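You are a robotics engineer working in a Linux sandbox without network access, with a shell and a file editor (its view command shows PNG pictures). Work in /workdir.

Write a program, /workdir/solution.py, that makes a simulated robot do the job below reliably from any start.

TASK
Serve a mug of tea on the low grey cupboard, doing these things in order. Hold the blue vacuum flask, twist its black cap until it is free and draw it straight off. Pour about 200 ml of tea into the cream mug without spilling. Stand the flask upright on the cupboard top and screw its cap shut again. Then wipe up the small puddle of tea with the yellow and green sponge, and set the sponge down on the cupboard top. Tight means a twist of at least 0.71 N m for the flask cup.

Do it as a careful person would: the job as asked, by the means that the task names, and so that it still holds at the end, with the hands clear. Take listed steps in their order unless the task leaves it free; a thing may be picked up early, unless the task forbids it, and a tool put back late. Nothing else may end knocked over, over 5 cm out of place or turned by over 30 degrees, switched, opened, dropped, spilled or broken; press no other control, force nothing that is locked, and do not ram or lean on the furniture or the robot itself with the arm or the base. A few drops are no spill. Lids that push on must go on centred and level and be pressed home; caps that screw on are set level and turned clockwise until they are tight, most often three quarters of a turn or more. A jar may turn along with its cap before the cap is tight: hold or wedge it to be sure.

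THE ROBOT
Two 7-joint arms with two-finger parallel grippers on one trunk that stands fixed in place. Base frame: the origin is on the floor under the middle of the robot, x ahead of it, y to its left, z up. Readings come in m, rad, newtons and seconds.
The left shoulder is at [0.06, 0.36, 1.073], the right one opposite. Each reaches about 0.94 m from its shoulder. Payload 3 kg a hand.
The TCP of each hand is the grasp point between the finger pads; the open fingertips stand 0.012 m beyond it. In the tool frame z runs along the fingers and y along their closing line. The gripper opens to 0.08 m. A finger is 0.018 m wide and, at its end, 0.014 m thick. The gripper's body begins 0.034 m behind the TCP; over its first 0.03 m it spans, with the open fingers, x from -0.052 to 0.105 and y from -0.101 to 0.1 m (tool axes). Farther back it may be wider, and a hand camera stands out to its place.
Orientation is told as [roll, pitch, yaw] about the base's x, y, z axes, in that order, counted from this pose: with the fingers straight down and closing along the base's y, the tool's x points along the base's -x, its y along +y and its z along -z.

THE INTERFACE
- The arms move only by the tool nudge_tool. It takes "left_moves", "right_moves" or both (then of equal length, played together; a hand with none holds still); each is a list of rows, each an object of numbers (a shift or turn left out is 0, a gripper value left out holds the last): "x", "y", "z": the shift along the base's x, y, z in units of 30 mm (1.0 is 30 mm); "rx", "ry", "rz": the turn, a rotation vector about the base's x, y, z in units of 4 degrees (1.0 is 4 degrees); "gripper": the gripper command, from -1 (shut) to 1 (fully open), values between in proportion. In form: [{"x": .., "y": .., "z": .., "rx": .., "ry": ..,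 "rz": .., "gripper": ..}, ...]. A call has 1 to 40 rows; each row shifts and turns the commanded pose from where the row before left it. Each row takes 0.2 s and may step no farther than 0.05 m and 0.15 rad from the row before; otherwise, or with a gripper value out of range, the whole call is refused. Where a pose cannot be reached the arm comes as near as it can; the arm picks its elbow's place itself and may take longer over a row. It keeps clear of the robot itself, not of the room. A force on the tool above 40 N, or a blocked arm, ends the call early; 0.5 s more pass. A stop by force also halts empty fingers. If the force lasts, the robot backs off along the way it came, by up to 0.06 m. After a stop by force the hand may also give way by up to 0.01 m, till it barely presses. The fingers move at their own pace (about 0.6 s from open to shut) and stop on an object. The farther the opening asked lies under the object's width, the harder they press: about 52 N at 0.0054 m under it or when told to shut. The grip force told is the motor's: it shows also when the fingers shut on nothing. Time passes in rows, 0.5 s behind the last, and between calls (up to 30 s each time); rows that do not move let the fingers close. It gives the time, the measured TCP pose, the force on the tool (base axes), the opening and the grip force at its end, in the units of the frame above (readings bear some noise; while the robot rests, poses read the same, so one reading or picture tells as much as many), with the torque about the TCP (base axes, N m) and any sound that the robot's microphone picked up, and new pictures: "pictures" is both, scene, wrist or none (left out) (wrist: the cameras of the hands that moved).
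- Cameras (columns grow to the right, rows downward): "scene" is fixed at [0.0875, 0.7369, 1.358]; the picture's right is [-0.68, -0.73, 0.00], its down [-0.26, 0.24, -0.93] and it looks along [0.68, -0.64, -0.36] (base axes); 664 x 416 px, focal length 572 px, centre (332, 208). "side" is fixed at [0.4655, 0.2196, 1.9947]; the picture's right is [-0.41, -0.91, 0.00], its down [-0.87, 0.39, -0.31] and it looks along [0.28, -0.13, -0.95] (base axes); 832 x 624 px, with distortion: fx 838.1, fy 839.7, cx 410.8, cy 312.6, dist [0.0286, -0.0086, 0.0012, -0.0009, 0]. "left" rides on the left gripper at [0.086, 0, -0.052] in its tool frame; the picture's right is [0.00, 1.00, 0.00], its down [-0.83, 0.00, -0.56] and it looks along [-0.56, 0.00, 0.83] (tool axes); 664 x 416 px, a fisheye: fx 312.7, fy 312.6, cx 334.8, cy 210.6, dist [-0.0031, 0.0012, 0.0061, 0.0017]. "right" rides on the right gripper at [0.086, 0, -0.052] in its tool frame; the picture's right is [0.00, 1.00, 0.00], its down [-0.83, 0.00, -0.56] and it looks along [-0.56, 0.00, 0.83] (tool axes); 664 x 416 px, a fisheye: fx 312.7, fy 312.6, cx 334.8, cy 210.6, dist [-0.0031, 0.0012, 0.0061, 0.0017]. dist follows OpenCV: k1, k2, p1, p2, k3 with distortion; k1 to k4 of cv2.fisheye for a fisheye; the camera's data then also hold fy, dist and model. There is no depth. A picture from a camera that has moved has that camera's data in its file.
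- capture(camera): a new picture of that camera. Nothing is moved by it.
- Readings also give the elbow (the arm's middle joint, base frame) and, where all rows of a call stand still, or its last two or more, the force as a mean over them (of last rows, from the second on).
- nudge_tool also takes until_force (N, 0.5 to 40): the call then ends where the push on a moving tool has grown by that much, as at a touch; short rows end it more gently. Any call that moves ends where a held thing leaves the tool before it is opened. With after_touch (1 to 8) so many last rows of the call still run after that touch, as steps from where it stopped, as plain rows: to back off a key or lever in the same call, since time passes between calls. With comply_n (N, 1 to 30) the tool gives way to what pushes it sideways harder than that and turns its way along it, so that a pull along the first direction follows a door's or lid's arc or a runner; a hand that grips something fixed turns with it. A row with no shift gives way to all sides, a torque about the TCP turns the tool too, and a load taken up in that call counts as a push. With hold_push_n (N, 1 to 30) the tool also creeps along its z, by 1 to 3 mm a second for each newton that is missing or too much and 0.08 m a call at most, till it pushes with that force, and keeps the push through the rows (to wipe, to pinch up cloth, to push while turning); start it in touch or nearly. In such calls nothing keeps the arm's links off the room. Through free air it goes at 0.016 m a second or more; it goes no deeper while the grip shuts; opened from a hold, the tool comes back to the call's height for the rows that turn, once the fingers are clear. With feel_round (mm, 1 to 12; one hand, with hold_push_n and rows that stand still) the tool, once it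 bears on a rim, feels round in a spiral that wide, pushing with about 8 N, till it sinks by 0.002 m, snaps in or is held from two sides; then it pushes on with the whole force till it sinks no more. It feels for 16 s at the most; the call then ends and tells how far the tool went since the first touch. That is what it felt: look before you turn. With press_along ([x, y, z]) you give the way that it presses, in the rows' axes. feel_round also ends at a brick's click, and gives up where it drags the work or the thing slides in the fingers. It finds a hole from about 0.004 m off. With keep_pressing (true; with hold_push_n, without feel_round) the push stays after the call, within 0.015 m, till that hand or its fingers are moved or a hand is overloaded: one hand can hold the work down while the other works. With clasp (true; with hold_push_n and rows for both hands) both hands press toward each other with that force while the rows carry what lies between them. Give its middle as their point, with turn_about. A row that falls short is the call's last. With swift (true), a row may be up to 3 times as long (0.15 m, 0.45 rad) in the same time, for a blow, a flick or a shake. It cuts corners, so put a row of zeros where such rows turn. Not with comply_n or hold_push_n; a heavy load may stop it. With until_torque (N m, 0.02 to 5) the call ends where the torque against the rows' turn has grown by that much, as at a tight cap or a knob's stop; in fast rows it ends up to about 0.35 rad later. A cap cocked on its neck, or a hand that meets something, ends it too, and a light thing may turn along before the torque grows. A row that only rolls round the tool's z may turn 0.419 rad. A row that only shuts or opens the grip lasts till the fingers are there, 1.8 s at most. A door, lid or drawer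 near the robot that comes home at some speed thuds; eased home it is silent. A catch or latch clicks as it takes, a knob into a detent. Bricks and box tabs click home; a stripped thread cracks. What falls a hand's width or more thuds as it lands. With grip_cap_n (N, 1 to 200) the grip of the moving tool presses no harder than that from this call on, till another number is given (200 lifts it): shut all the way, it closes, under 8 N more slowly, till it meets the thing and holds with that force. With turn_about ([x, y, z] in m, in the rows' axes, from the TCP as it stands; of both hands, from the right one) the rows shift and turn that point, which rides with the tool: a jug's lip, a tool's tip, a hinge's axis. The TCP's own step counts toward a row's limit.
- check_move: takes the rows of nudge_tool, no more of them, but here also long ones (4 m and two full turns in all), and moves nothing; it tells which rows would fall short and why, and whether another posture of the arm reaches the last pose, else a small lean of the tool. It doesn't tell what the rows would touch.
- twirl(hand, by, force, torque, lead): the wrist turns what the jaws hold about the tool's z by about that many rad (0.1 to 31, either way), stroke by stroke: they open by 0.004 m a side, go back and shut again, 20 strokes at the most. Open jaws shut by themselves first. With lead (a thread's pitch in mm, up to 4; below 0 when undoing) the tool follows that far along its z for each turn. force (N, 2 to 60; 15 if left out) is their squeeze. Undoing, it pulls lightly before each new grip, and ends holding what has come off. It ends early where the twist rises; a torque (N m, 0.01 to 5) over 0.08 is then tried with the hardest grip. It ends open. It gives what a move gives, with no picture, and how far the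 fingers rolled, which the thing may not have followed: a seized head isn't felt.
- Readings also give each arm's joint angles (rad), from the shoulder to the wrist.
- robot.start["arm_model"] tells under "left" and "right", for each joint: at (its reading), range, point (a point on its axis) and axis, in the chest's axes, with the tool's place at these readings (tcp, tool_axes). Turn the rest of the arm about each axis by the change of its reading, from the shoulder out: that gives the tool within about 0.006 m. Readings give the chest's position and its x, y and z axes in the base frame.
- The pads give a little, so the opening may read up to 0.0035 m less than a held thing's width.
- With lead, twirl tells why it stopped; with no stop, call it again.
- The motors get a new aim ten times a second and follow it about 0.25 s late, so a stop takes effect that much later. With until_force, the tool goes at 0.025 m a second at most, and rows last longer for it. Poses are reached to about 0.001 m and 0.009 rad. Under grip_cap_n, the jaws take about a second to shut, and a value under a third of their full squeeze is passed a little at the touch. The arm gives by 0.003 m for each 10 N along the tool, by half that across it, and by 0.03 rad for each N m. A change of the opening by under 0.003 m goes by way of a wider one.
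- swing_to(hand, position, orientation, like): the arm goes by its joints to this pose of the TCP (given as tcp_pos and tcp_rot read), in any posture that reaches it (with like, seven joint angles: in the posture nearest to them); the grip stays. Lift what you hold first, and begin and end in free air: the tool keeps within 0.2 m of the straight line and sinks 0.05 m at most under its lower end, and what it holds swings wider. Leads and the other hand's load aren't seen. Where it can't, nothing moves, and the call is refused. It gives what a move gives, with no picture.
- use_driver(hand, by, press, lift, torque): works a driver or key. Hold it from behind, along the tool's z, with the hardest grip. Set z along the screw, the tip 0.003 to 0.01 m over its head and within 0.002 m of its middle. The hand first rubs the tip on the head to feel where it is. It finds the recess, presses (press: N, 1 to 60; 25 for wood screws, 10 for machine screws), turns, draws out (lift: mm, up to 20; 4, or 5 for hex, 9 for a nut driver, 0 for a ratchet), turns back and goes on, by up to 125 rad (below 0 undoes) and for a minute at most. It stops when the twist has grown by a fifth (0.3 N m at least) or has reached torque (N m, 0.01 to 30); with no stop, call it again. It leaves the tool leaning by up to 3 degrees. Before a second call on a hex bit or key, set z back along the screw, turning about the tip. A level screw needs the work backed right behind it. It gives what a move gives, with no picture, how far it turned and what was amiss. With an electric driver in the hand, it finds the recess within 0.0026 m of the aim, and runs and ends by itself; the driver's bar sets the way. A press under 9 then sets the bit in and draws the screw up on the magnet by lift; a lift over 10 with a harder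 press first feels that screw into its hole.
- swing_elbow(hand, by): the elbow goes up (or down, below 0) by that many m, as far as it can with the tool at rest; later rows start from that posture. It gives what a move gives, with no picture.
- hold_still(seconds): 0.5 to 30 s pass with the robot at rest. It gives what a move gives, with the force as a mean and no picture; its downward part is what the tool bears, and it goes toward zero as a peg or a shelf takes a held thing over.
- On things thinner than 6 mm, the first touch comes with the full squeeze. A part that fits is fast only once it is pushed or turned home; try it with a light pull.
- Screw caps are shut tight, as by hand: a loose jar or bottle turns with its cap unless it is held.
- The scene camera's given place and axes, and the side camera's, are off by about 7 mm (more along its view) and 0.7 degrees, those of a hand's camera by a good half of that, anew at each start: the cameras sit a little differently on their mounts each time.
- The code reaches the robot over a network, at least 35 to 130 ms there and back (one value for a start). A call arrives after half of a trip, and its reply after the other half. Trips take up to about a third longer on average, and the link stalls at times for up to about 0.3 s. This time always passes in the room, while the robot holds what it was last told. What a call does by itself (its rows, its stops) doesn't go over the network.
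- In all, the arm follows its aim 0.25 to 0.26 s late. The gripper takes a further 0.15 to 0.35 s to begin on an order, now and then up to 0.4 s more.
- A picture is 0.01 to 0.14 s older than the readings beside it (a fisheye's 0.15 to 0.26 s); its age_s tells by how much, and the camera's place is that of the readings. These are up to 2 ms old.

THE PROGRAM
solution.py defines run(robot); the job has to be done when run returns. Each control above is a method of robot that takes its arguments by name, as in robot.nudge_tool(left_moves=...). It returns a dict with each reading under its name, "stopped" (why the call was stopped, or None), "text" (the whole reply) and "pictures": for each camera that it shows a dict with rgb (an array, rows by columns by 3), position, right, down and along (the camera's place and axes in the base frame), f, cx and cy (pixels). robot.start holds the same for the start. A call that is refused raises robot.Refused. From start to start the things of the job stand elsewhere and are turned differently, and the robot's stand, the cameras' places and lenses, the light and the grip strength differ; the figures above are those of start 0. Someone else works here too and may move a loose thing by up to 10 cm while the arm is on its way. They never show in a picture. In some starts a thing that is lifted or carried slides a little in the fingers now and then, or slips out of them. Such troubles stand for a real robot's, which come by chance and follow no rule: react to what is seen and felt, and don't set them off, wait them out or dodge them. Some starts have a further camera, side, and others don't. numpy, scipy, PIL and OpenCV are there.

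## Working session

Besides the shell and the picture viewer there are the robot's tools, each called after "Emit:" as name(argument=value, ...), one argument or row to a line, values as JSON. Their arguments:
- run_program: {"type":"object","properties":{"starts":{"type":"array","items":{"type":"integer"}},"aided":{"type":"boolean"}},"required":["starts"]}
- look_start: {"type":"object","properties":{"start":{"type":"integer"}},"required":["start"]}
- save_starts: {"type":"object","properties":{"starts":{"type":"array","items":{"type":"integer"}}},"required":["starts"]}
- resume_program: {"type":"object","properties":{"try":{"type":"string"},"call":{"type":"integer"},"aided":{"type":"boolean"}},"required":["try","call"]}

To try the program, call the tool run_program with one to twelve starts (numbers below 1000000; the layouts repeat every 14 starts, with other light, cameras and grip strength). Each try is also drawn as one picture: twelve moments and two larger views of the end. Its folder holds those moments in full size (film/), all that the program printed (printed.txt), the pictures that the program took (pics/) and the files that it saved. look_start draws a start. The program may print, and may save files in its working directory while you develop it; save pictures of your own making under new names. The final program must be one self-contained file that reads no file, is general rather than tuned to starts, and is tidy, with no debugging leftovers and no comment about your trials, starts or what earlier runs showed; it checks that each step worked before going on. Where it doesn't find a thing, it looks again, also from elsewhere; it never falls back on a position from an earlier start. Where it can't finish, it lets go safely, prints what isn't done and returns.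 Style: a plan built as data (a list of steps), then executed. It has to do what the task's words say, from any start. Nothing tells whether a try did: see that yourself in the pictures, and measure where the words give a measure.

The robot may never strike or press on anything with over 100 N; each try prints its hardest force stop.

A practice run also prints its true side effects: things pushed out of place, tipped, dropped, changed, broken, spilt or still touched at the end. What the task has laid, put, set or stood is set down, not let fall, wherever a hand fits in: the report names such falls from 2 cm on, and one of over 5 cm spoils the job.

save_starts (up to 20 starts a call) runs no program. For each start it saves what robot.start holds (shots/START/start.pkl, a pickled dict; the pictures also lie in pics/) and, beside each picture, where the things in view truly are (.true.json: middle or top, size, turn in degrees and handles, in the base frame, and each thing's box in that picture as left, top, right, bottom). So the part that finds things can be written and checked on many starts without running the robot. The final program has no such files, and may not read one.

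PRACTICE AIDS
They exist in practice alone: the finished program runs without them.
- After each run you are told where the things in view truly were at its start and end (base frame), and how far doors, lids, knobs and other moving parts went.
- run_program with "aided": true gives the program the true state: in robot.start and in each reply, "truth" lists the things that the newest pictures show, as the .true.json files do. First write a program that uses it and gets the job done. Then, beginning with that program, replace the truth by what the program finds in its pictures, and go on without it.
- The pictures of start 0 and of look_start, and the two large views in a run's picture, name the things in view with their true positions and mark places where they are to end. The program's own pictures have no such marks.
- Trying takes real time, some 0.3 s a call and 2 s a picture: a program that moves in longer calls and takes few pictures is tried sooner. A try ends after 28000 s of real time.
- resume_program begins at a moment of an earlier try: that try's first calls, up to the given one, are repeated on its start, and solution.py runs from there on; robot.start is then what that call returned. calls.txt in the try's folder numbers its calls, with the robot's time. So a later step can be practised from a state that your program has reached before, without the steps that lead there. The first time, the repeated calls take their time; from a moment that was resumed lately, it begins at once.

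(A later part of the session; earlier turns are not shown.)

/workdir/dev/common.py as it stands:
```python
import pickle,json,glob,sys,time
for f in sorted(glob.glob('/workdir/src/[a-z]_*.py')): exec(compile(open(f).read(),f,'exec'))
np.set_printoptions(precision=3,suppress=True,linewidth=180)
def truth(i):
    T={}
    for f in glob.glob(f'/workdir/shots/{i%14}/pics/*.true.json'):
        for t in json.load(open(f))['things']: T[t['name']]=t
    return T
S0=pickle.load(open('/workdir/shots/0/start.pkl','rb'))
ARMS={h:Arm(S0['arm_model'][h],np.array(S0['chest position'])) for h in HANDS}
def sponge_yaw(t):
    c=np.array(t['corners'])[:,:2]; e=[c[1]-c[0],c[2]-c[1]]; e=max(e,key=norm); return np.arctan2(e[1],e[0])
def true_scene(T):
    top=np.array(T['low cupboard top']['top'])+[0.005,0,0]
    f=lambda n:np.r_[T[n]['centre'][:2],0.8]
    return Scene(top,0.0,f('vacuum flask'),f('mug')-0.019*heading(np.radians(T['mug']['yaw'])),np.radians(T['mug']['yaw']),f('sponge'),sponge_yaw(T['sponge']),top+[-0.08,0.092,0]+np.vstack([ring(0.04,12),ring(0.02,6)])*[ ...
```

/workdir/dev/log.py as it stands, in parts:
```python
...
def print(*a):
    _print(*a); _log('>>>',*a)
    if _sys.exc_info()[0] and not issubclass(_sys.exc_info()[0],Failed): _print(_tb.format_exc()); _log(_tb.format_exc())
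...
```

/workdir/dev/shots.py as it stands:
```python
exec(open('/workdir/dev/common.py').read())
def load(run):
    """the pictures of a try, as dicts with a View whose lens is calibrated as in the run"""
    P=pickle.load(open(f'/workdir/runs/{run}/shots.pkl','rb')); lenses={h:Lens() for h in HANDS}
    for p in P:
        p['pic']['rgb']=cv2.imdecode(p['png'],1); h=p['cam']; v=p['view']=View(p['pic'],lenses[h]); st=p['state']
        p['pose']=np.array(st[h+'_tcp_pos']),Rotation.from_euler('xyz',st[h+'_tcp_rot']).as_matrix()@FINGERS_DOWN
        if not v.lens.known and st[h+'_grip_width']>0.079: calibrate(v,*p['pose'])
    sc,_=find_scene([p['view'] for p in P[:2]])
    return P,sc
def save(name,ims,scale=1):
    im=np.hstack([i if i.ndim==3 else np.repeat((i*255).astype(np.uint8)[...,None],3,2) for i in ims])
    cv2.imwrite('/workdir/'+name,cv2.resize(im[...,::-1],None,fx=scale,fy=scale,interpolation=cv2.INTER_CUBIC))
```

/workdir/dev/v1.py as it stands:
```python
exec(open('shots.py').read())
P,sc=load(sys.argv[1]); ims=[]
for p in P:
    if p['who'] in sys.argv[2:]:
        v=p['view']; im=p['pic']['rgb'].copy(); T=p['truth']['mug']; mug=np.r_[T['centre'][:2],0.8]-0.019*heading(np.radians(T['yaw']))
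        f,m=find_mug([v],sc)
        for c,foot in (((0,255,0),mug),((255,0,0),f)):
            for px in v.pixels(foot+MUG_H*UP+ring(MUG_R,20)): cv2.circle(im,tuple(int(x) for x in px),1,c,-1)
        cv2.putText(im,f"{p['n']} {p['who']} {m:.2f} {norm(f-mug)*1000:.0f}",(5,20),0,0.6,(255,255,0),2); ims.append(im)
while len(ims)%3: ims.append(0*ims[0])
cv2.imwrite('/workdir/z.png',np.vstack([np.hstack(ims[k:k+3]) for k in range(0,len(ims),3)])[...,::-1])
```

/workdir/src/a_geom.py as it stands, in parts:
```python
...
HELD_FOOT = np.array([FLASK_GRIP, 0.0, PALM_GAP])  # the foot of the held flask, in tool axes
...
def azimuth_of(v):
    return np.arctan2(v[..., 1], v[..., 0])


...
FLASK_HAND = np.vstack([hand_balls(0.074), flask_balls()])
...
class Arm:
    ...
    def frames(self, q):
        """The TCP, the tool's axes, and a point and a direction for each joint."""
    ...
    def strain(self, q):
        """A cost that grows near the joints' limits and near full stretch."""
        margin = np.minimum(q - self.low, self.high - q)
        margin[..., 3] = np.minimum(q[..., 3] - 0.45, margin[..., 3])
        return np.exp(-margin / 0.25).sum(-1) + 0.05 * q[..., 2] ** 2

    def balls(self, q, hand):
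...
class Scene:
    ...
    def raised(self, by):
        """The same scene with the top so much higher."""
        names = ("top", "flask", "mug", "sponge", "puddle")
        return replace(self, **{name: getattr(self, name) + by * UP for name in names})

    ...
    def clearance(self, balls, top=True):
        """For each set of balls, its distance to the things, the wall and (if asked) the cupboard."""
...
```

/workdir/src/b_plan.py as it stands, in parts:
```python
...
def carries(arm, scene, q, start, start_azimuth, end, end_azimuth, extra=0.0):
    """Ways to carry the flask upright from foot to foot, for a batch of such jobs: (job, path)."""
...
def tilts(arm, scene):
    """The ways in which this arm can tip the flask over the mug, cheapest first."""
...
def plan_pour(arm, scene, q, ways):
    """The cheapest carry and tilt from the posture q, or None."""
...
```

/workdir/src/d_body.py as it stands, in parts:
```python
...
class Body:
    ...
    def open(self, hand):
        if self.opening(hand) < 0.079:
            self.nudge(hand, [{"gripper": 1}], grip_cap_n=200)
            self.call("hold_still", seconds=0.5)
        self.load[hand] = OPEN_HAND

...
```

Emit:
run_program(
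  starts=[266,271,277,279],
  aided=true,
)

```text
start 266: the program ran to its end; ended at 228 s after 135 calls; force stops 0; side effects: sponge was laid on the spill, not wiped over it; picture: runs/025_start266/film.png
truly, at the start (base frame, m): vacuum flask middle [0.82, -0.085, 0.926], turned 119.0 degrees; mug middle [0.688, -0.036, 0.847], turned 110.0 degrees; low cupboard top top [0.845, 0.05, 0.8], turned -90.0 degrees; sponge middle [0.827, 0.352, 0.816]; flask cup middle [0.82, -0.085, 1.032], turned 119.0 degrees
truly, at the end (base frame, m): vacuum flask middle [0.769, -0.253, 0.926], turned 133.0 degrees; mug middle [0.688, -0.036, 0.847], turned 110.0 degrees; low cupboard top top [0.845, 0.05, 0.8], turned -90.0 degrees; sponge middle [0.827, 0.352, 0.816]; flask cup middle [0.769, -0.253, 1.036], turned -156.0 degrees
could not draw the cap off: the right hand did not get there (stopped in row 12 (right hand): the held thing left the tool; the commanded pose is now the measured one)
could not bring the flask to the mug: there is no way to pour
could not bring the flask to the mug: there is no way to pour
could not bring the flask to the mug: there is no way to pour
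could not bring the flask to the mug: there is no way to pour
could not bring the flask to the mug: there is no way to pour
not done: bring the flask to the mug; pour the tea; stand the flask upright; set the cap on; screw the cap shut; let go of the cap; let go of the flask; look at the puddle; look for the sponge; take the sponge; wipe the puddle; set the sponge down; see that the sponge lies on the top; leave the top dry; draw the hands back
END calls 135 sim 228s real 399s

start 271: the program ran to its end; ended at 594 s after 259 calls; force stops 0; side effects: none; picture: runs/025_start271/film.png
truly, at the start (base frame, m): vacuum flask middle [0.821, -0.056, 0.926], turned -50.0 degrees; mug middle [0.702, -0.196, 0.847], turned 153.0 degrees; low cupboard top top [0.795, 0.0, 0.8], turned -90.0 degrees; sponge middle [0.919, 0.152, 0.816]; flask cup middle [0.821, -0.056, 1.032], turned -50.0 degrees
truly, at the end (base frame, m): vacuum flask middle [0.636, -0.084, 0.926], turned -69.0 degrees; mug middle [0.702, -0.196, 0.847], turned 153.0 degrees; low cupboard top top [0.795, 0.0, 0.8], turned -90.0 degrees; sponge middle [0.864, 0.127, 0.816]; flask cup middle [0.636, -0.084, 1.032], turned -80.0 degrees
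truly, parts that move: left low cupboard door turns from 0 (shut) to 108 (open) degrees: 0 at the start, 0 to 0 on the way, 0 at the end
190 ml of tea are in the mug
done
END calls 259 sim 594s real 1440s

start 277: the program ran to its end; ended at 329 s after 212 calls; force stops 0; side effects: sponge was laid on the spill, not wiped over it; picture: runs/025_start277/film.png
truly, at the start (base frame, m): vacuum flask middle [0.73, -0.115, 0.926], turned -95.0 degrees; mug middle [0.836, -0.253, 0.847], turned -65.0 degrees; low cupboard top top [0.795, 0.05, 0.8], turned -90.0 degrees; sponge middle [0.664, 0.308, 0.816]; flask cup middle [0.73, -0.115, 1.032], turned -95.0 degrees
truly, at the end (base frame, m): vacuum flask middle [0.73, -0.115, 0.926], turned -95.0 degrees; mug middle [0.836, -0.253, 0.847], turned -65.0 degrees; low cupboard top top [0.795, 0.05, 0.8], turned -90.0 degrees; sponge middle [0.664, 0.308, 0.816]; flask cup middle [0.73, -0.115, 1.036], turned 173.0 degrees
could not bring the flask to the mug: the mug is not in view
could not bring the flask to the mug: the mug is not in view
could not bring the flask to the mug: the mug is not in view
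could not bring the flask to the mug: the mug is not in view
could not bring the flask to the mug: the mug is not in view
not done: bring the flask to the mug; pour the tea; stand the flask upright; set the cap on; screw the cap shut; let go of the cap; let go of the flask; look at the puddle; look for the sponge; take the sponge; wipe the puddle; set the sponge down; see that the sponge lies on the top; leave the top dry; draw the hands back
END calls 212 sim 329s real 653s

start 279: the program ran to its end; ended at 580 s after 261 calls; force stops 0; side effects: none; picture: runs/025_start279/film.png
truly, at the start (base frame, m): vacuum flask middle [0.82, -0.175, 0.926], turned -33.0 degrees; mug middle [0.816, -0.29, 0.847], turned -172.0 degrees; low cupboard top top [0.795, 0.05, 0.8], turned -90.0 degrees; sponge middle [0.82, 0.057, 0.816]; flask cup middle [0.82, -0.175, 1.032], turned -33.0 degrees
truly, at the end (base frame, m): vacuum flask middle [0.636, -0.105, 0.926], turned 14.0 degrees; mug middle [0.816, -0.29, 0.847], turned -172.0 degrees; low cupboard top top [0.795, 0.05, 0.8], turned -90.0 degrees; sponge middle [0.82, 0.058, 0.816]; flask cup middle [0.636, -0.105, 1.032], turned -2.0 degrees
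truly, parts that move: left low cupboard door turns from 0 (shut) to 108 (open) degrees: 0 at the start, 0 to 0 on the way, 0 at the end
189 ml of tea are in the mug
done
END calls 261 sim 580s real 1536s
```

```bash
cd /workdir/runs; cut -c1-230 025_start266/log.txt | head -150
```

```text
== find the things
1 1s survey nudge r [ 0.6   -0.2    1.329] j0.3 w80.0 F[ 0.2 -0.7 -0.5] Tz0.03
4 4s survey nudge l [0.602 0.197 1.33 ] j0.3 w79.8 F[ 0.6  0.5 -0.5] Tz0.02
    discover_flask [ 0.815 -0.089  0.804] err [-5 -4  4] 0.80
    find_top [0.841 0.051 0.804] err  0.00 0.40
    find_mug [ 0.689 -0.055  0.804] err [-6 -2  4] 0.89
    find_sponge [0.823 0.342 0.804] err [ -4 -10   4] 0.72 0.70
    find_puddle 595 [0.765 0.137 0.804] 0.2s
== look at the mug
7 10s go swing l [0.564 0.28  1.322] j0.2 w79.8 F[-0.1 -0.3 -0.1] Tz0.0
8 11s go swing l [0.499 0.36  1.282] j0.0 w79.8 F[-0.3  0.   0.2] Tz-0.02
9 13s take_viewpoi swing r [ 0.715 -0.059  1.097] j0.6 w80.0 F[-0.1  0.8  0.2] Tz-0.05
    find_mug [ 0.693 -0.053  0.804] err [-1  1  4] 1.07
    find_handle 108 true 110.0 0.0s
== hold the flask
    plan_station left grasp az -75 spot [ 0.767 -0.25   0.804] az -60 cost 5.7 5.1s
12 20s go swing l [0.5   0.36  1.282] j0.0 w79.8 F[ 0.3  0.2 -0.2] Tz-0.04
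13 23s take_viewpoi swing r [ 0.773 -0.147  1.191] j-0.8 w80.0 F[ 0.3  0.3 -0.3] Tz-0.02
14 24s take_viewpoi swing r [ 0.774 -0.147  1.092] j-0.9 w80.0 F[ 0.1  0.9 -0.1] Tz0.0
15 26s take_flask swing l [0.577 0.25  1.236] j-0.5 w79.8 F[-0.5 -0.3 -0.9] Tz-0.02
16 28s take_flask swing l [0.643 0.149 1.193] j-0.9 w79.8 F[ 0.3 -0.1  0.9] Tz-0.04
    find_flask [ 0.82  -0.084  0.804] err [0 1 4] 0.84
19 31s take_flask swing l [0.704 0.068 1.141] j-1.4 w79.8 F[-0.1  0.3  0.5] Tz0.01
    find_flask [ 0.821 -0.083  0.804] err [1 2 4] 0.84
22 34s take_flask swing l [0.758 0.01  1.07 ] j-1.9 w79.8 F[ 0.8 -0.4  0. ] Tz0.02
    find_flask [ 0.821 -0.083  0.804] err [1 2 4] 0.84
25 37s take_flask swing l [ 0.798 -0.023  0.97 ] j-2.3 w79.8 F[ 1.  -0.7  0.4] Tz0.01
    refine_flask [ 0.817 -0.084  0.799] err [-3  1 -1] 0.57
28 39s close_on_fla nudge l [ 0.802 -0.023  0.964] j-2.3 w79.8 F[0.1 0.5 0.4] Tz0.02
    refine_flask [ 0.817 -0.084  0.799] err [-3  1 -1] 0.60
31 42s close_on_fla nudge l [ 0.807 -0.047  0.964] j-2.3 w79.8 F[ 0.1 -0.3  0.1] Tz0.0
    refine_flask [ 0.817 -0.084  0.799] err [-3  1 -1] 0.48
34 45s close_on_fla nudge l [ 0.817 -0.08   0.964] j-2.2 w79.8 F[-0.3 -0.2  0. ] Tz0.02
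35 46s close_on_fla nudge l [ 0.817 -0.08   0.964] j-2.2 w73.0 F[ 0.77 -0.15  0.22] Tz0.04 vacuum @[37  1  6] t0
== stand the flask where both hands reach it
37 49s go swing r [ 0.661 -0.254  1.203] j-0.4 w80.0 F[-0.4 -0.1  0.2] Tz-0.01
38 50s go swing r [ 0.499 -0.36   1.282] j0.0 w80.0 F[-1.   0.8  0.3] Tz0.0
39 51s carry_flask nudge l [ 0.817 -0.081  0.969] j-2.2 w73.0 F[-0.8 -0.5 -7.8] Tz0.02 vacuum @[38  0  6] t0
40 60s guide_flask nudge l [ 0.765 -0.247  0.984] j-2.4 w73.0 F[ 0.5  0.5 -8. ] Tz-0.02 vacuum @[38  0  6] t0
42 62s set_flask_do hold_ l [ 0.765 -0.247  0.984] j-2.4 w73.0 F[-0.06  0.32 -7.8 ] Tz-0.02 vacuum @[38  0  6] t0
43 65s set_flask_do nudge l [ 0.766 -0.248  0.964] j-2.4 w73.0 F[ 0.3 -0.2 -5.6] Tz0.04 vacuum @[37  0  6] t0 stopped in row 9 (left hand): the force on the tool changed by as much
44 66s set_flask_do hold_ l [ 0.766 -0.248  0.964] j-2.4 w73.0 F[ 0.29  0.09 -4.73] Tz0.06 vacuum @[37  0  6] t0
45 67s set_flask_do nudge l [ 0.766 -0.248  0.964] j-2.4 w73.0 F[ 0.3 -1.2 -2.5] Tz0.01 vacuum @[37  0  6] t0
46 68s set_flask_do hold_ l [ 0.766 -0.248  0.964] j-2.4 w73.0 F[ 0.77 -0.15 -1.27] Tz0.01 vacuum @[37  0  6] t0
47 70s set_flask_do nudge l [ 0.766 -0.248  0.965] j-2.4 w79.8 F[ 0.3  -0.42 -0.63] Tz0.02
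49 73s close_on_fla nudge l [ 0.745 -0.212  0.962] j-2.7 w79.8 F[ 0.   0.6 -0.6] Tz-0.03
    refine_flask [ 0.766 -0.253  0.799] err [-3  1 -1] 0.55
52 76s close_on_fla nudge l [ 0.767 -0.249  0.966] j-2.3 w79.8 F[ 0.4 -1.2 -0.5] Tz0.01
53 78s close_on_fla nudge l [ 0.767 -0.249  0.966] j-2.3 w73.2 F[-0.29 -0.01 -0.22] Tz0.0 vacuum @[40  0  5] t0
55 81s flask_stands hold_ l [ 0.767 -0.249  0.966] j-2.3 w73.2 F[-0.4  -0.02 -0.28] Tz-0.05 vacuum @[40  0  5] t0
== twist the cap free
56 82s go swing r [ 0.648 -0.311  1.231] j0.0 w80.0 F[ 0.6  0.8 -0.3] Tz0.02
57 84s go swing r [ 0.768 -0.252  1.119] j0.0 w80.0 F[0.1 0.1 0.3] Tz0.02
58 85s reach_over_f nudge r [ 0.768 -0.253  1.119] j0.0 w80.0 F[ 0.3 -0.1  1. ] Tz0.0
59 88s open_round_c nudge r [ 0.768 -0.251  1.044] j0.0 w80.0 F[ 0.2 -0.1 -0.1] Tz-0.04
60 90s grip_cap nudge r [ 0.769 -0.249  1.044] j-0.8 w80.0 F[ 0.2 -0.8 -0.3] Tz-0.04
61 92s grip_cap nudge r [ 0.769 -0.252  1.044] j-0.8 w71.4 F[ 3.63 -1.86  0.32] Tz0.05 flask c@[ 3  0 11] t1 y133.0
62 93s grip_cap hold_ r [ 0.769 -0.252  1.044] j-0.8 w71.4 F[ 5.07 -2.43  0.82] Tz-0.02 flask c@[ 3  0 11] t1 y133.0 l [ 0.766 -0.251  0.967] j-2.4 w73.2 F[-5.19  2.32  0.45] Tz0.0 vacuum @[39  0  6] t1
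63 94s grip_cap hold_ r [ 0.769 -0.251  1.044] j-0.8 w71.4 F[ 5.18 -2.39  0.83] Tz0.05 flask c@[ 3  0 11] t1 y133.0 l [ 0.766 -0.251  0.967] j-2.4 w73.2 F[-4.92  1.94  0.46] Tz-0.03 vacuum @[39  0  6] t1
64 95s grip_cap nudge r [ 0.77  -0.251  1.043] j-0.8 w71.4 F[ 1.9 -2.3  0.7] Tz0.04 flask c@[ 3  0 11] t1 y133.0
65 96s grip_cap nudge r [ 0.769 -0.25   1.043] j-0.8 w79.9 F[ 1.02 -0.68  0.3 ] Tz0.03
66 97s grip_cap hold_ l [ 0.767 -0.25   0.967] j-2.3 w73.2 F[ 0.26 -1.26  0.82] Tz0.0 vacuum @[39  0  5] t0
67 100s grip_cap nudge r [ 0.77  -0.251  1.044] j0.7 w79.9 F[ 0.2 -0.3  0.5] Tz0.05
68 102s grip_cap nudge r [ 0.77  -0.252  1.044] j0.7 w72.7 F[-0.83 -2.34  0.02] Tz0.0 flask c@[ 0  0 12] t0 y133.0
69 103s grip_cap hold_ r [ 0.77  -0.252  1.044] j0.7 w72.7 F[-1.06 -2.64  0.13] Tz0.0 flask c@[ 0  0 12] t0 y133.0 l [ 0.768 -0.248  0.966] j-2.3 w73.2 F[1.33 2.16 0.98] Tz-0.02 vacuum @[39  0  5] t0
70 104s grip_cap hold_ r [ 0.77  -0.252  1.044] j0.7 w72.7 F[-1.08 -2.6   0.06] Tz0.0 flask c@[ 0  0 12] t0 y133.0 l [ 0.768 -0.248  0.966] j-2.3 w73.2 F[1.1  2.52 0.91] Tz0.01 vacuum @[39  0  5] t0
71 104s grip_cap nudge r [ 0.77  -0.252  1.044] j0.7 w72.7 F[-0.5 -2.8  1.9] Tz0.02 flask c@[ 0  0 12] t0 y133.0
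72 108s undo_cap nudge r [ 0.77  -0.253  1.044] j0.2 w72.7 F[-2.  -3.5  1.9] Tz-0.17 flask c@[ 0  0 12] t0 y161.0
73 112s undo_cap nudge r [ 0.77  -0.253  1.046] j-2.2 w72.7 F[ 0.5 -4.1  1.4] Tz-0.01 flask c@[ 0  0 12] t0 y-55.0
74 113s grip_cap nudge r [ 0.77  -0.252  1.045] j-2.2 w79.8 F[ 0.06 -1.32  0.21] Tz0.0
75 114s grip_cap hold_ l [ 0.767 -0.249  0.966] j-2.3 w73.2 F[1.25 0.89 0.63] Tz-0.05 vacuum @[39  0  5] t0
76 121s grip_cap nudge r [ 0.77  -0.251  1.044] j1.5 w79.8 F[ 0.8  0.3 -0.9] Tz-0.02
77 123s grip_cap nudge r [ 0.769 -0.252  1.044] j1.5 w71.5 F[-3.55  0.35  0.41] Tz0.0 flask c@[-2  0 10] t0 y-55.0
78 124s grip_cap hold_ r [ 0.769 -0.252  1.044] j1.5 w71.5 F[-4.37  0.68  0.55] Tz0.03 flask c@[-2  0 10] t0 y-55.0 l [ 0.767 -0.249  0.966] j-2.3 w73.2 F[ 4.38 -1.43  0.19] Tz0.01 vacuum @[39 -1  5] t0
79 125s grip_cap hold_ r [ 0.769 -0.252  1.044] j1.5 w71.5 F[-4.24  0.6   0.6 ] Tz-0.03 flask c@[-2  0 10] t0 y-55.0 l [ 0.767 -0.249  0.966] j-2.3 w73.2 F[ 4.59 -1.61  0.02] Tz-0.02 vacuum @[39 -1  5] t0
80 126s grip_cap nudge r [ 0.769 -0.252  1.044] j1.5 w71.5 F[-0.5  0.1 -0.2] Tz-0.02 flask c@[-2 -1 10] t0 y-55.0
81 134s undo_cap nudge r [ 0.769 -0.252  1.048] j-3.2 w71.5 F[ 3.2 -0.4  0. ] Tz0.02 flask c@[-2  1 10] t0 y-128.0
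82 136s cap_is_free nudge r [ 0.769 -0.252  1.055] j-3.2 w71.5 F[ 2.2 -2.5 -0.6] Tz0.01 flask c@[-2  0 10] t1 y-129.0
== draw the cap off
83 138s draw_cap_off nudge r [ 0.77  -0.252  1.102] j-3.3 w0.0 F[ 0.4 -0.3 -0.2] Tz-0.02 sponge@[ 306 -524  286] tNone stopped in row 12 (right hand): the held thing left the tool; the comm
>>> could not draw the cap off: the right hand did not get there (stopped in row 12 (right hand): the held thing left the tool; the commanded pose is now the measured one)
== draw the cap off
84 140s open_round_c nudge r [ 0.77  -0.252  1.103] j-3.3 w80.0 F[0.08 0.07 0.07] Tz-0.03
85 141s open_round_c hold_ l [ 0.767 -0.25   0.966] j-2.3 w73.2 F[ 1.01 -0.8   0.31] Tz0.01 vacuum @[39  0  5] t0
86 142s reach_over_f nudge r [ 0.77  -0.252  1.103] j-3.3 w80.0 F[-0.1  0.2 -1.2] Tz0.0
87 145s open_round_c nudge r [ 0.769 -0.251  1.047] j-3.2 w80.0 F[0.3 0.  0.7] Tz0.02
88 150s grip_cap nudge r [ 0.769 -0.252  1.046] j-0.4 w80.0 F[-0.1 -0.3 -0.2] Tz0.02
89 152s grip_cap nudge r [ 0.77  -0.253  1.046] j-0.4 w73.2 F[ 0.27 -0.58  0.1 ] Tz-0.02 flask c@[ 1  0 10] t0 y-128.0
90 153s grip_cap hold_ r [ 0.77  -0.253  1.046] j-0.4 w73.2 F[ 0.39 -0.39 -0.08] Tz0.02 flask c@[ 1  0 10] t0 y-128.0 l [ 0.766 -0.25   0.966] j-2.3 w73.2 F[ 0.12 -0.08  0.06] Tz-0.01 vacuum @[39  0  5] t0
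91 154s grip_cap hold_ r [ 0.77  -0.253  1.046] j-0.4 w73.2 F[ 0.61 -0.63 -0.31] Tz0.02 flask c@[ 1  0 10] t0 y-128.0 l [ 0.766 -0.25   0.966] j-2.3 w73.2 F[ 0.03 -0.12  0.17] Tz-0.01 vacuum @[39  0  5] t0
92 155s grip_cap nudge r [ 0.77  -0.253  1.046] j-0.4 w73.2 F[ 0.7  0.1 -0.4] Tz0.04 flask c@[ 1  0 10] t0 y-128.0
93 156s cap_is_free nudge r [ 0.769 -0.252  1.054] j-0.4 w73.2 F[ 0.  -1.  -0.9] Tz-0.01 flask c@[ 2  0 10] t0 y-128.0
94 160s draw_cap_off nudge r [ 0.771 -0.251  1.121] j-0.4 w73.2 F[-0.2 -1.  -0.4] Tz0.03 flask c@[ 1  0 10] t0 y-128.0
95 161s cap_is_held hold_ r [ 0.771 -0.251  1.121] j-0.4 w73.2 F[ 0.08  0.   -0.58] Tz-0.01 flask c@[ 1  0 10] t0 y-128.0 l [ 0.767 -0.25   0.966] j-2.3 w73.2 F[ 0.65 -0.55 -0.36] Tz0.02 vacuum @[39  0  5] t0
    find_cap_slide 1 0.0s
== bring the flask to the mug
97 162s go swing r [ 0.65  -0.311  1.232] j-0.2 w73.2 F[-0.3 -0.2 -0.3] Tz-0.01 flask c@[ 1  0 10] t2 y-145.0
98 164s go swing r [ 0.499 -0.36   1.282] j0.0 w73.2 F[ 0.3 -0.7 -0.5] Tz-0.02 flask c@[ 1  0 10] t0 y-164.0
99 165s release_flas nudge l [ 0.767 -0.25   0.966] j-2.3 w79.8 F[ 0.24  0.02 -0.09] Tz0.06
101 169s release_flas nudge l [ 0.736 -0.194  0.964] j-2.7 w79.8 F[-0.7 -0.3  0.6] Tz-0.01
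102 171s take_viewpoi swing l [ 0.697 -0.123  1.204] j-2.4 w79.8 F[ 0.3  0.5 -0.4] Tz0.01
103 173s take_viewpoi swing l [ 0.595 -0.213  1.159] j-2.0 w79.8 F[ 0.3 -0.1 -0.4] Tz0.02
104 176s take_viewpoi swing l [ 0.544 -0.18   1.046] j-1.6 w79.8 F[ 0.  -0.8 -0.3] Tz-0.02
105 178s take_viewpoi swing l [ 0.627 -0.103  1.05 ] j-1.2 w79.8 F[0.6 0.3 0. ] Tz-0.03
    find_mug [ 0.693 -0.05   0.799] err [-1  4 -1] 1.01
    find_handle 108 true 110.0 0.0s
108 183s go swing l [ 0.546 -0.181  1.046] j-1.6 w79.8 F[-0.1 -0.1  0.7] Tz-0.05
109 185s go swing l [ 0.596 -0.212  1.159] j-2.0 w79.8 F[-0.4  0.3  0.1] Tz-0.01
110 187s go swing l [ 0.697 -0.124  1.204] j-2.4 w79.8 F[ 0.6  0.8 -0.2] Tz0.02
111 189s go swing l [ 0.737 -0.194  0.963] j-2.7 w79.8 F[-0.1  0.  -0.3] Tz0.0
112 189s close_on_fla nudge l [ 0.736 -0.198  0.965] j-2.7 w79.8 F[0.2 0.1 0.1] Tz-0.01
    refine_flask [ 0.766 -0.253  0.799] err [-3  1 -1] 0.63
115 192s close_on_fla nudge l [ 0.748 -0.219  0.964] j-2.7 w79.8 F[-0.4 -0.1  0. ] Tz-0.02
    refine_flask [ 0.766 -0.253  0.799] err [-3  1 -1] 0.53
118 195s close_on_fla nudge l [ 0.766 -0.251  0.965] j-2.3 w79.8 F[ 0.6  0.8 -0.6] Tz-0.03
119 197s close_on_fla nudge l [ 0.767 -0.25   0.965] j-2.3 w73.0 F[0.14 0.3  0.24] Tz-0.01 vacuum @[39  1  5] t0
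>>> could not bring the flask to the mug: there is no way to pour
== bring the flask to the mug
>>> could not bring the flask to the mug: there is no way to pour
== bring the flask to the mug
>>> could not bring the flask to the mug: there is no way to pour
== bring the flask to the mug
>>> could not bring the flask to the mug: there is no way to pour
== bring the flask to the mug
>>> could not bring the flask to the mug: there is no way to pour
== put the cap back on the neck
121 202s go swing r [ 0.649 -0.311  1.23 ] j0.0 w73.2 F[ 0.1 -0.6 -0.1] Tz0.01 flask c@[ 1  0 10] t2 y-159.0
122 204s go swing r [ 0.768 -0.253  1.12 ] j0.0 w73.2 F[-0.4  0.6 -1.2] Tz-0.02 flask c@[ 1  0 10] t0 y-155.0
123 205s reach_over_f nudge r [ 0.769 -0.253  1.12 ] j0.0 w73.2 F[-0.3  0.1 -0.1] Tz0.0 flask c@[ 1  0 10] t0 y-155.0
124 210s seat_cap nudge r [ 0.77  -0.253  1.046] j0.0 w73.2 F[-1.5 -0.7  1.7] Tz-0.05 flask c@[ 1 -1 10] t0 y-155.0 stopped in row 21 (right hand): the force on the tool changed by as mu
== let go of the cap
125 211s release_cap nudge r [ 0.77  -0.253  1.046] j0.0 w80.1 F[-0.37 -0.08  0.33] Tz0.0
126 212s release_cap hold_ l [ 0.766 -0.25   0.965] j-2.3 w73.0 F[-1.33 -0.61 -0.11] Tz-0.02 vacuum @[38  0  4] t0
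127 214s release_cap nudge r [ 0.771 -0.255  1.118] j0.0 w80.1 F[-0.2 -0.8 -0.5] Tz-0.02
128 216s go swing r [ 0.651 -0.312  1.23 ] j0.0 w80.1 F[-0.2 -0.5 -0.3] Tz0.0
129 217s go swing r [ 0.5   -0.36   1.281] j0.0 w80.1 F[-0.6 -0.2  0.6] Tz0.0
== let go of the flask
130 218s release_flas nudge l [ 0.767 -0.25   0.965] j-2.3 w79.7 F[-0.09  0.27 -0.05] Tz0.02
132 222s release_flas nudge l [ 0.737 -0.193  0.965] j-2.8 w79.7 F[ 0.3 -0.6 -0.3] Tz0.03
== draw the hands back
133 224s go swing l [ 0.718 -0.102  1.165] j-1.9 w79.7 F[0.4 0.4 0.3] Tz-0.03
134 226s go swing l [0.637 0.082 1.235] j-0.9 w79.7 F[ 0.3  0.7 -0.4] Tz-0.01
135 228s go swing l [0.5   0.36  1.282] j-0.0 w79.7 F[ 0.5 -1.   0.2] Tz-0.01
>>> not done: bring the flask to the mug; pour the tea; stand the flask upright; set the cap on; screw the cap shut; let go of the cap; let go of the flask; look at the puddle; look for the sponge; take the sponge; wipe the puddle
```

```bash
cd /workdir/runs; awk '/== bring the flask/{p=1} p' 025_start277/log.txt | cut -c1-200 | head -45; cd ../dev; python v1.py 025_start277 '<genexpr>' && python - <<'EOF'
import cv2
im=cv2.imread('/workdir/z.png'); print(im.shape); cv2.imwrite('/workdir/z.png',im[:832])
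EOF
```

```text
== bring the flask to the mug
67 115s go swing r [ 0.639 -0.24   1.221] j-1.6 w71.7 F[ 0.4  0.4 -1.1] Tz-0.02 flask c@[2 0 8] t6 y-99.0
68 118s go swing r [ 0.499 -0.36   1.282] j-0.0 w71.7 F[0.4 0.2 0.2] Tz0.01 flask c@[1 0 9] t0 y153.0
69 119s release_flas nudge l [ 0.73  -0.111  0.964] j-2.5 w80.1 F[-0.26  0.16  0.06] Tz0.01
71 124s release_flas nudge l [ 0.713 -0.048  0.963] j-2.5 w80.1 F[-0.4  0.1 -0.1] Tz0.02
72 125s take_viewpoi swing l [0.691 0.029 0.962] j-2.6 w80.1 F[-0.1  0.7  0.5] Tz0.0
73 127s take_viewpoi swing l [0.697 0.002 1.034] j-1.9 w80.1 F[ 0.1 -0.7  0.1] Tz-0.03
74 128s take_viewpoi swing l [0.749 0.019 1.158] j-1.2 w80.1 F[ 0.6  0.1 -0.4] Tz-0.01
    find_mug [ 0.831 -0.237  0.798] err [ 3 -1 -2] 0.54
77 132s take_viewpoi swing l [0.672 0.263 1.332] j-1.4 w80.1 F[-0.1 -0.8  0.4] Tz-0.03
    find_mug [ 0.832 -0.236  0.798] err [ 4  0 -2] 0.43
80 136s take_viewpoi swing l [ 0.677 -0.117  1.214] j0.1 w80.1 F[ 0.3  0.3 -0.2] Tz0.02
    find_mug [ 0.829 -0.237  0.798] err [ 1 -1 -2] 0.62
83 141s go swing l [ 0.644 -0.076  1.172] j-1.0 w80.1 F[0.8 0.2 0.3] Tz-0.01
84 143s go swing l [0.692 0.029 1.202] j-2.1 w80.1 F[-0.4  0.5 -0.6] Tz0.04
85 145s go swing l [ 0.712 -0.049  0.962] j-2.5 w80.1 F[0.1 0.1 0.8] Tz-0.02
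86 146s close_on_fla nudge l [ 0.714 -0.053  0.963] j-2.5 w80.1 F[-0.1  0.6  0.8] Tz0.0
    refine_flask [ 0.73  -0.113  0.798] err [ 0  2 -2] 0.62
89 148s close_on_fla nudge l [ 0.72  -0.077  0.964] j-2.5 w80.1 F[ 0.5 -0.3 -0.7] Tz0.04
    refine_flask [ 0.73  -0.113  0.798] err [ 0  2 -2] 0.50
92 152s close_on_fla nudge l [ 0.729 -0.111  0.961] j-2.5 w80.1 F[-0.2 -0.8  1.3] Tz0.01
93 154s close_on_fla nudge l [ 0.73  -0.111  0.961] j-2.5 w72.2 F[-0.08  0.13  0.3 ] Tz0.03 vacuum @[35  0  4] t0
>>> could not bring the flask to the mug: the mug is not in view
== bring the flask to the mug
95 156s release_flas nudge l [ 0.73  -0.111  0.961] j-2.5 w80.1 F[-0.08 -0.02  0.03] Tz-0.03
97 159s release_flas nudge l [ 0.713 -0.048  0.964] j-2.5 w80.1 F[ 0.9  0.7 -0.1] Tz0.0
98 161s take_viewpoi swing l [0.692 0.028 0.964] j-2.6 w80.1 F[ 0.5  0.4 -0.7] Tz0.01
99 162s take_viewpoi swing l [0.698 0.002 1.036] j-1.8 w80.1 F[-0.3  0.4  0.5] Tz-0.03
100 164s take_viewpoi swing l [0.749 0.019 1.158] j-1.2 w80.1 F[-0.1  0.5  0.3] Tz0.03
    find_mug [ 0.831 -0.237  0.798] err [ 3 -1 -2] 0.56
103 168s take_viewpoi swing l [0.672 0.263 1.333] j-1.3 w80.1 F[-0.6  0.1  0.4] Tz0.02
    find_mug [ 0.832 -0.236  0.798] err [ 4 -1 -2] 0.45
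106 173s take_viewpoi swing l [ 0.677 -0.116  1.215] j0.1 w80.1 F[-0.5  0.2  0. ] Tz0.02
    find_mug [ 0.829 -0.237  0.798] err [ 1 -1 -2] 0.62
109 178s go swing l [ 0.645 -0.075  1.173] j-1.0 w80.1 F[-1.4 -0.3  0.6] Tz-0.02
110 180s go swing l [0.692 0.029 1.203] j-2.1 w80.1 F[ 0.8  0.1 -0.4] Tz0.02
111 182s go swing l [ 0.713 -0.048  0.963] j-2.5 w80.1 F[-0.3  0.8  0.3] Tz-0.02
112 183s close_on_fla nudge l [ 0.713 -0.054  0.963] j-2.5 w80.1 F[-0.2  0.7 -1.1] Tz0.01
    refine_flask [ 0.73  -0.113  0.798] err [ 0  2 -2] 0.61
115 185s close_on_fla nudge l [ 0.72  -0.077  0.962] j-2.5 w80.1 F[ 0.4  0.3 -0.7] Tz0.06
    refine_flask [ 0.73  -0.113  0.798] err [ 0  2 -2] 0.49
118 188s close_on_fla nudge l [ 0.729 -0.11   0.962] j-2.5 w80.1 F[-0.2 -0.1 -0.7] Tz0.0
119 190s close_on_fla nudge l [ 0.729 -0.11   0.962] j-2.5 w72.5 F[ 0.52 -0.01  0.2 ] Tz0.01 vacuum @[36  0  5] t0
>>> could not bring the flask to the mug: the mug is not in view
== bring the flask to the mug
(2496, 1992, 3)
```

View /workdir/z.png

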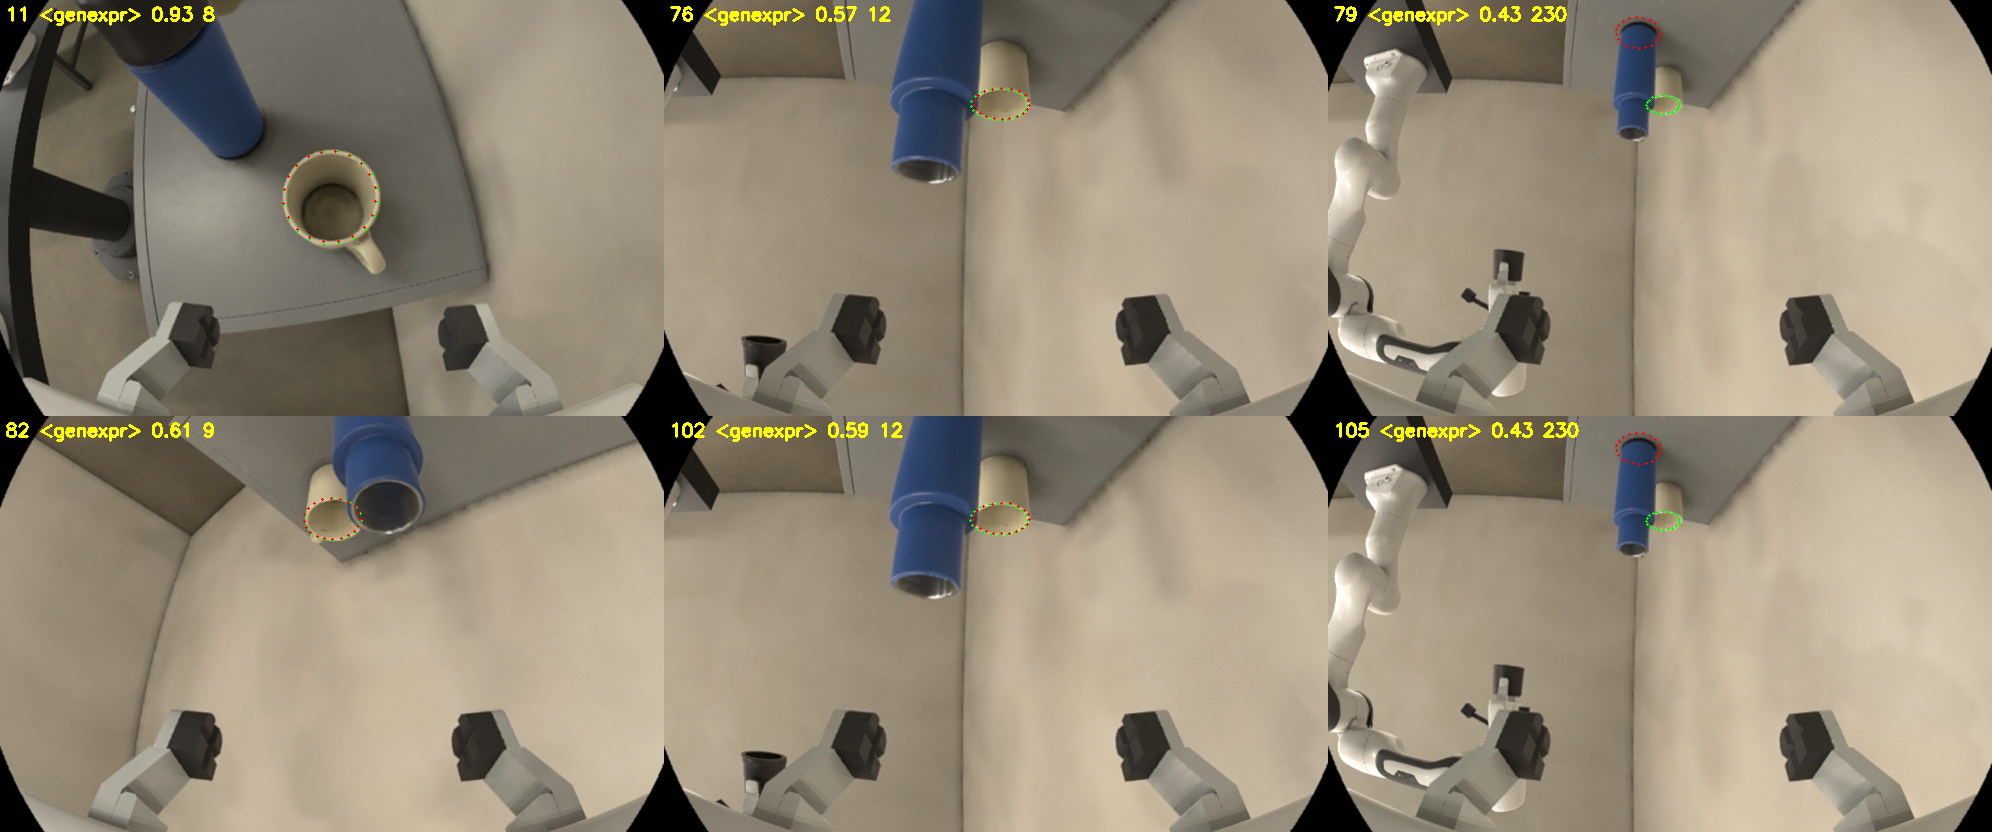

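```bash
cd /workdir/dev; cat > p10.py <<'EOF'
exec(open('shots.py').read())
P,sc=load('025_start266')
for p in P: print(p['n'],p['who'],p['state']['left_joint angles'])
sc=sc.raised(0.799-sc.top[2]); sc.mug=np.array([0.693,-0.05,0.799]); sc.handle=np.radians(108); sc.flask=np.array([0.768,-0.253,0.799])
arm=ARMS['left']; q=np.array([p for p in P if p['who']=='cap_is_held'][0]['state']['left_joint angles'])
for mug in ([0.693,-0.053],[0.693,-0.05],[0.695,-0.054]):
    sc.mug[:2]=mug
    W=tilts(arm,sc); print([(round(np.degrees(w.azimuth)),int(w.side),round(float(w.tilt.cost),1)) for w,_ in W])
    r=plan_pour(arm,sc,q,W); print(mug, r and (np.degrees(r.azimuth),r.side,r.tilt.cost,r.carry.cost))
    pos,axes=arm.frames(q)[:2]
    print(' start gap',replace(sc,flask=None).clearance(arm.balls(q,FLASK_HAND)), 'strain',arm.strain(q),q, arm.low,arm.high)
    ends=np.array([w.tilt.pos[0]+w.tilt.axes[0]@HELD_FOOT for w,_ in W])
    o=carries(arm,sc,q,pos+axes@HELD_FOOT,azimuth_of(axes[:,2]),ends,np.array([w.azimuth for w,_ in W]))
    print(' carries',[(int(j),round(float(p.cost),1),round(float(replace(sc,flask=None).clearance(arm.balls(p.joints,FLASK_HAND)).min()),4)) for j,p in o])
EOF
python p10.py
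```

```text
3 survey [0.188, -0.145, 0.119, 1.759, 0.017, 1.527, 0.305]
6 survey [0.19, 0.281, 0.117, 0.986, 0.014, 2.019, 0.309]
11 <genexpr> [0.038, -0.346, -0.03, 1.895, -0.012, 1.597, 0.007]
18 watch_flask [0.127, 0.157, 0.007, 1.669, 0.764, 1.401, -0.927]
21 watch_flask [0.169, 0.41, 0.031, 1.552, 1.143, 1.306, -1.391]
24 watch_flask [0.248, 0.658, 0.007, 1.442, 1.553, 1.216, -1.864]
27 sight_flask [0.265, 0.911, 0.07, 1.326, 1.908, 1.096, -2.335]
30 sight_flask [0.262, 0.934, 0.072, 1.3, 1.909, 1.103, -2.335]
33 sight_flask [0.295, 0.983, 0.077, 1.213, 1.904, 1.056, -2.295]
51 sight_flask [0.487, 1.047, 0.281, 1.079, 2.349, 0.588, -2.704]
96 cap_is_held [0.649, 1.346, 0.166, 0.532, 2.119, 0.431, -2.34]
107 <genexpr> [0.513, 0.634, 0.48, 1.379, -1.08, 1.372, -1.243]
114 sight_flask [0.433, 0.983, 0.321, 1.194, 2.344, 0.614, -2.738]
117 sight_flask [0.494, 1.084, 0.3, 1.011, 2.293, 0.553, -2.663]
[(-90, -1, 1.1), (-75, -1, 1.2), (-60, -1, 1.5), (-15, -1, 1.6), (-105, -1, 1.6), (75, 1, 2.0), (-120, -1, 2.5), (-135, -1, 2.6), (-45, 1, 3.1)]
[0.693, -0.053] None
 start gap 0.01640031326667777 strain 1.0132701359153269 [ 0.649  1.346  0.166  0.532  2.119  0.431 -2.34 ] [-2.862 -1.728 -2.862  0.105 -2.862 -0.576 -3.648] [2.862 1.728 2.862 3.037 2.862 3.124 2.077]
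 carries []
[(-90, -1, 1.1), (-75, -1, 1.2), (-60, -1, 1.5), (-15, -1, 1.5), (-105, -1, 1.6), (75, 1, 1.9), (-120, -1, 2.5), (-135, -1, 2.6), (-45, 1, 3.1)]
[0.693, -0.05] None
 start gap 0.01640031326667777 strain 1.0132701359153269 [ 0.649  1.346  0.166  0.532  2.119  0.431 -2.34 ] [-2.862 -1.728 -2.862  0.105 -2.862 -0.576 -3.648] [2.862 1.728 2.862 3.037 2.862 3.124 2.077]
 carries []
[(-90, -1, 1.1), (-75, -1, 1.2), (-60, -1, 1.5), (-15, -1, 1.6), (-105, -1, 1.6), (75, 1, 2.0), (-120, -1, 2.5), (-135, -1, 2.6)]
[0.695, -0.054] None
 start gap 0.01640031326667777 strain 1.0132701359153269 [ 0.649  1.346  0.166  0.532  2.119  0.431 -2.34 ] [-2.862 -1.728 -2.862  0.105 -2.862 -0.576 -3.648] [2.862 1.728 2.862 3.037 2.862 3.124 2.077]
 carries []
```

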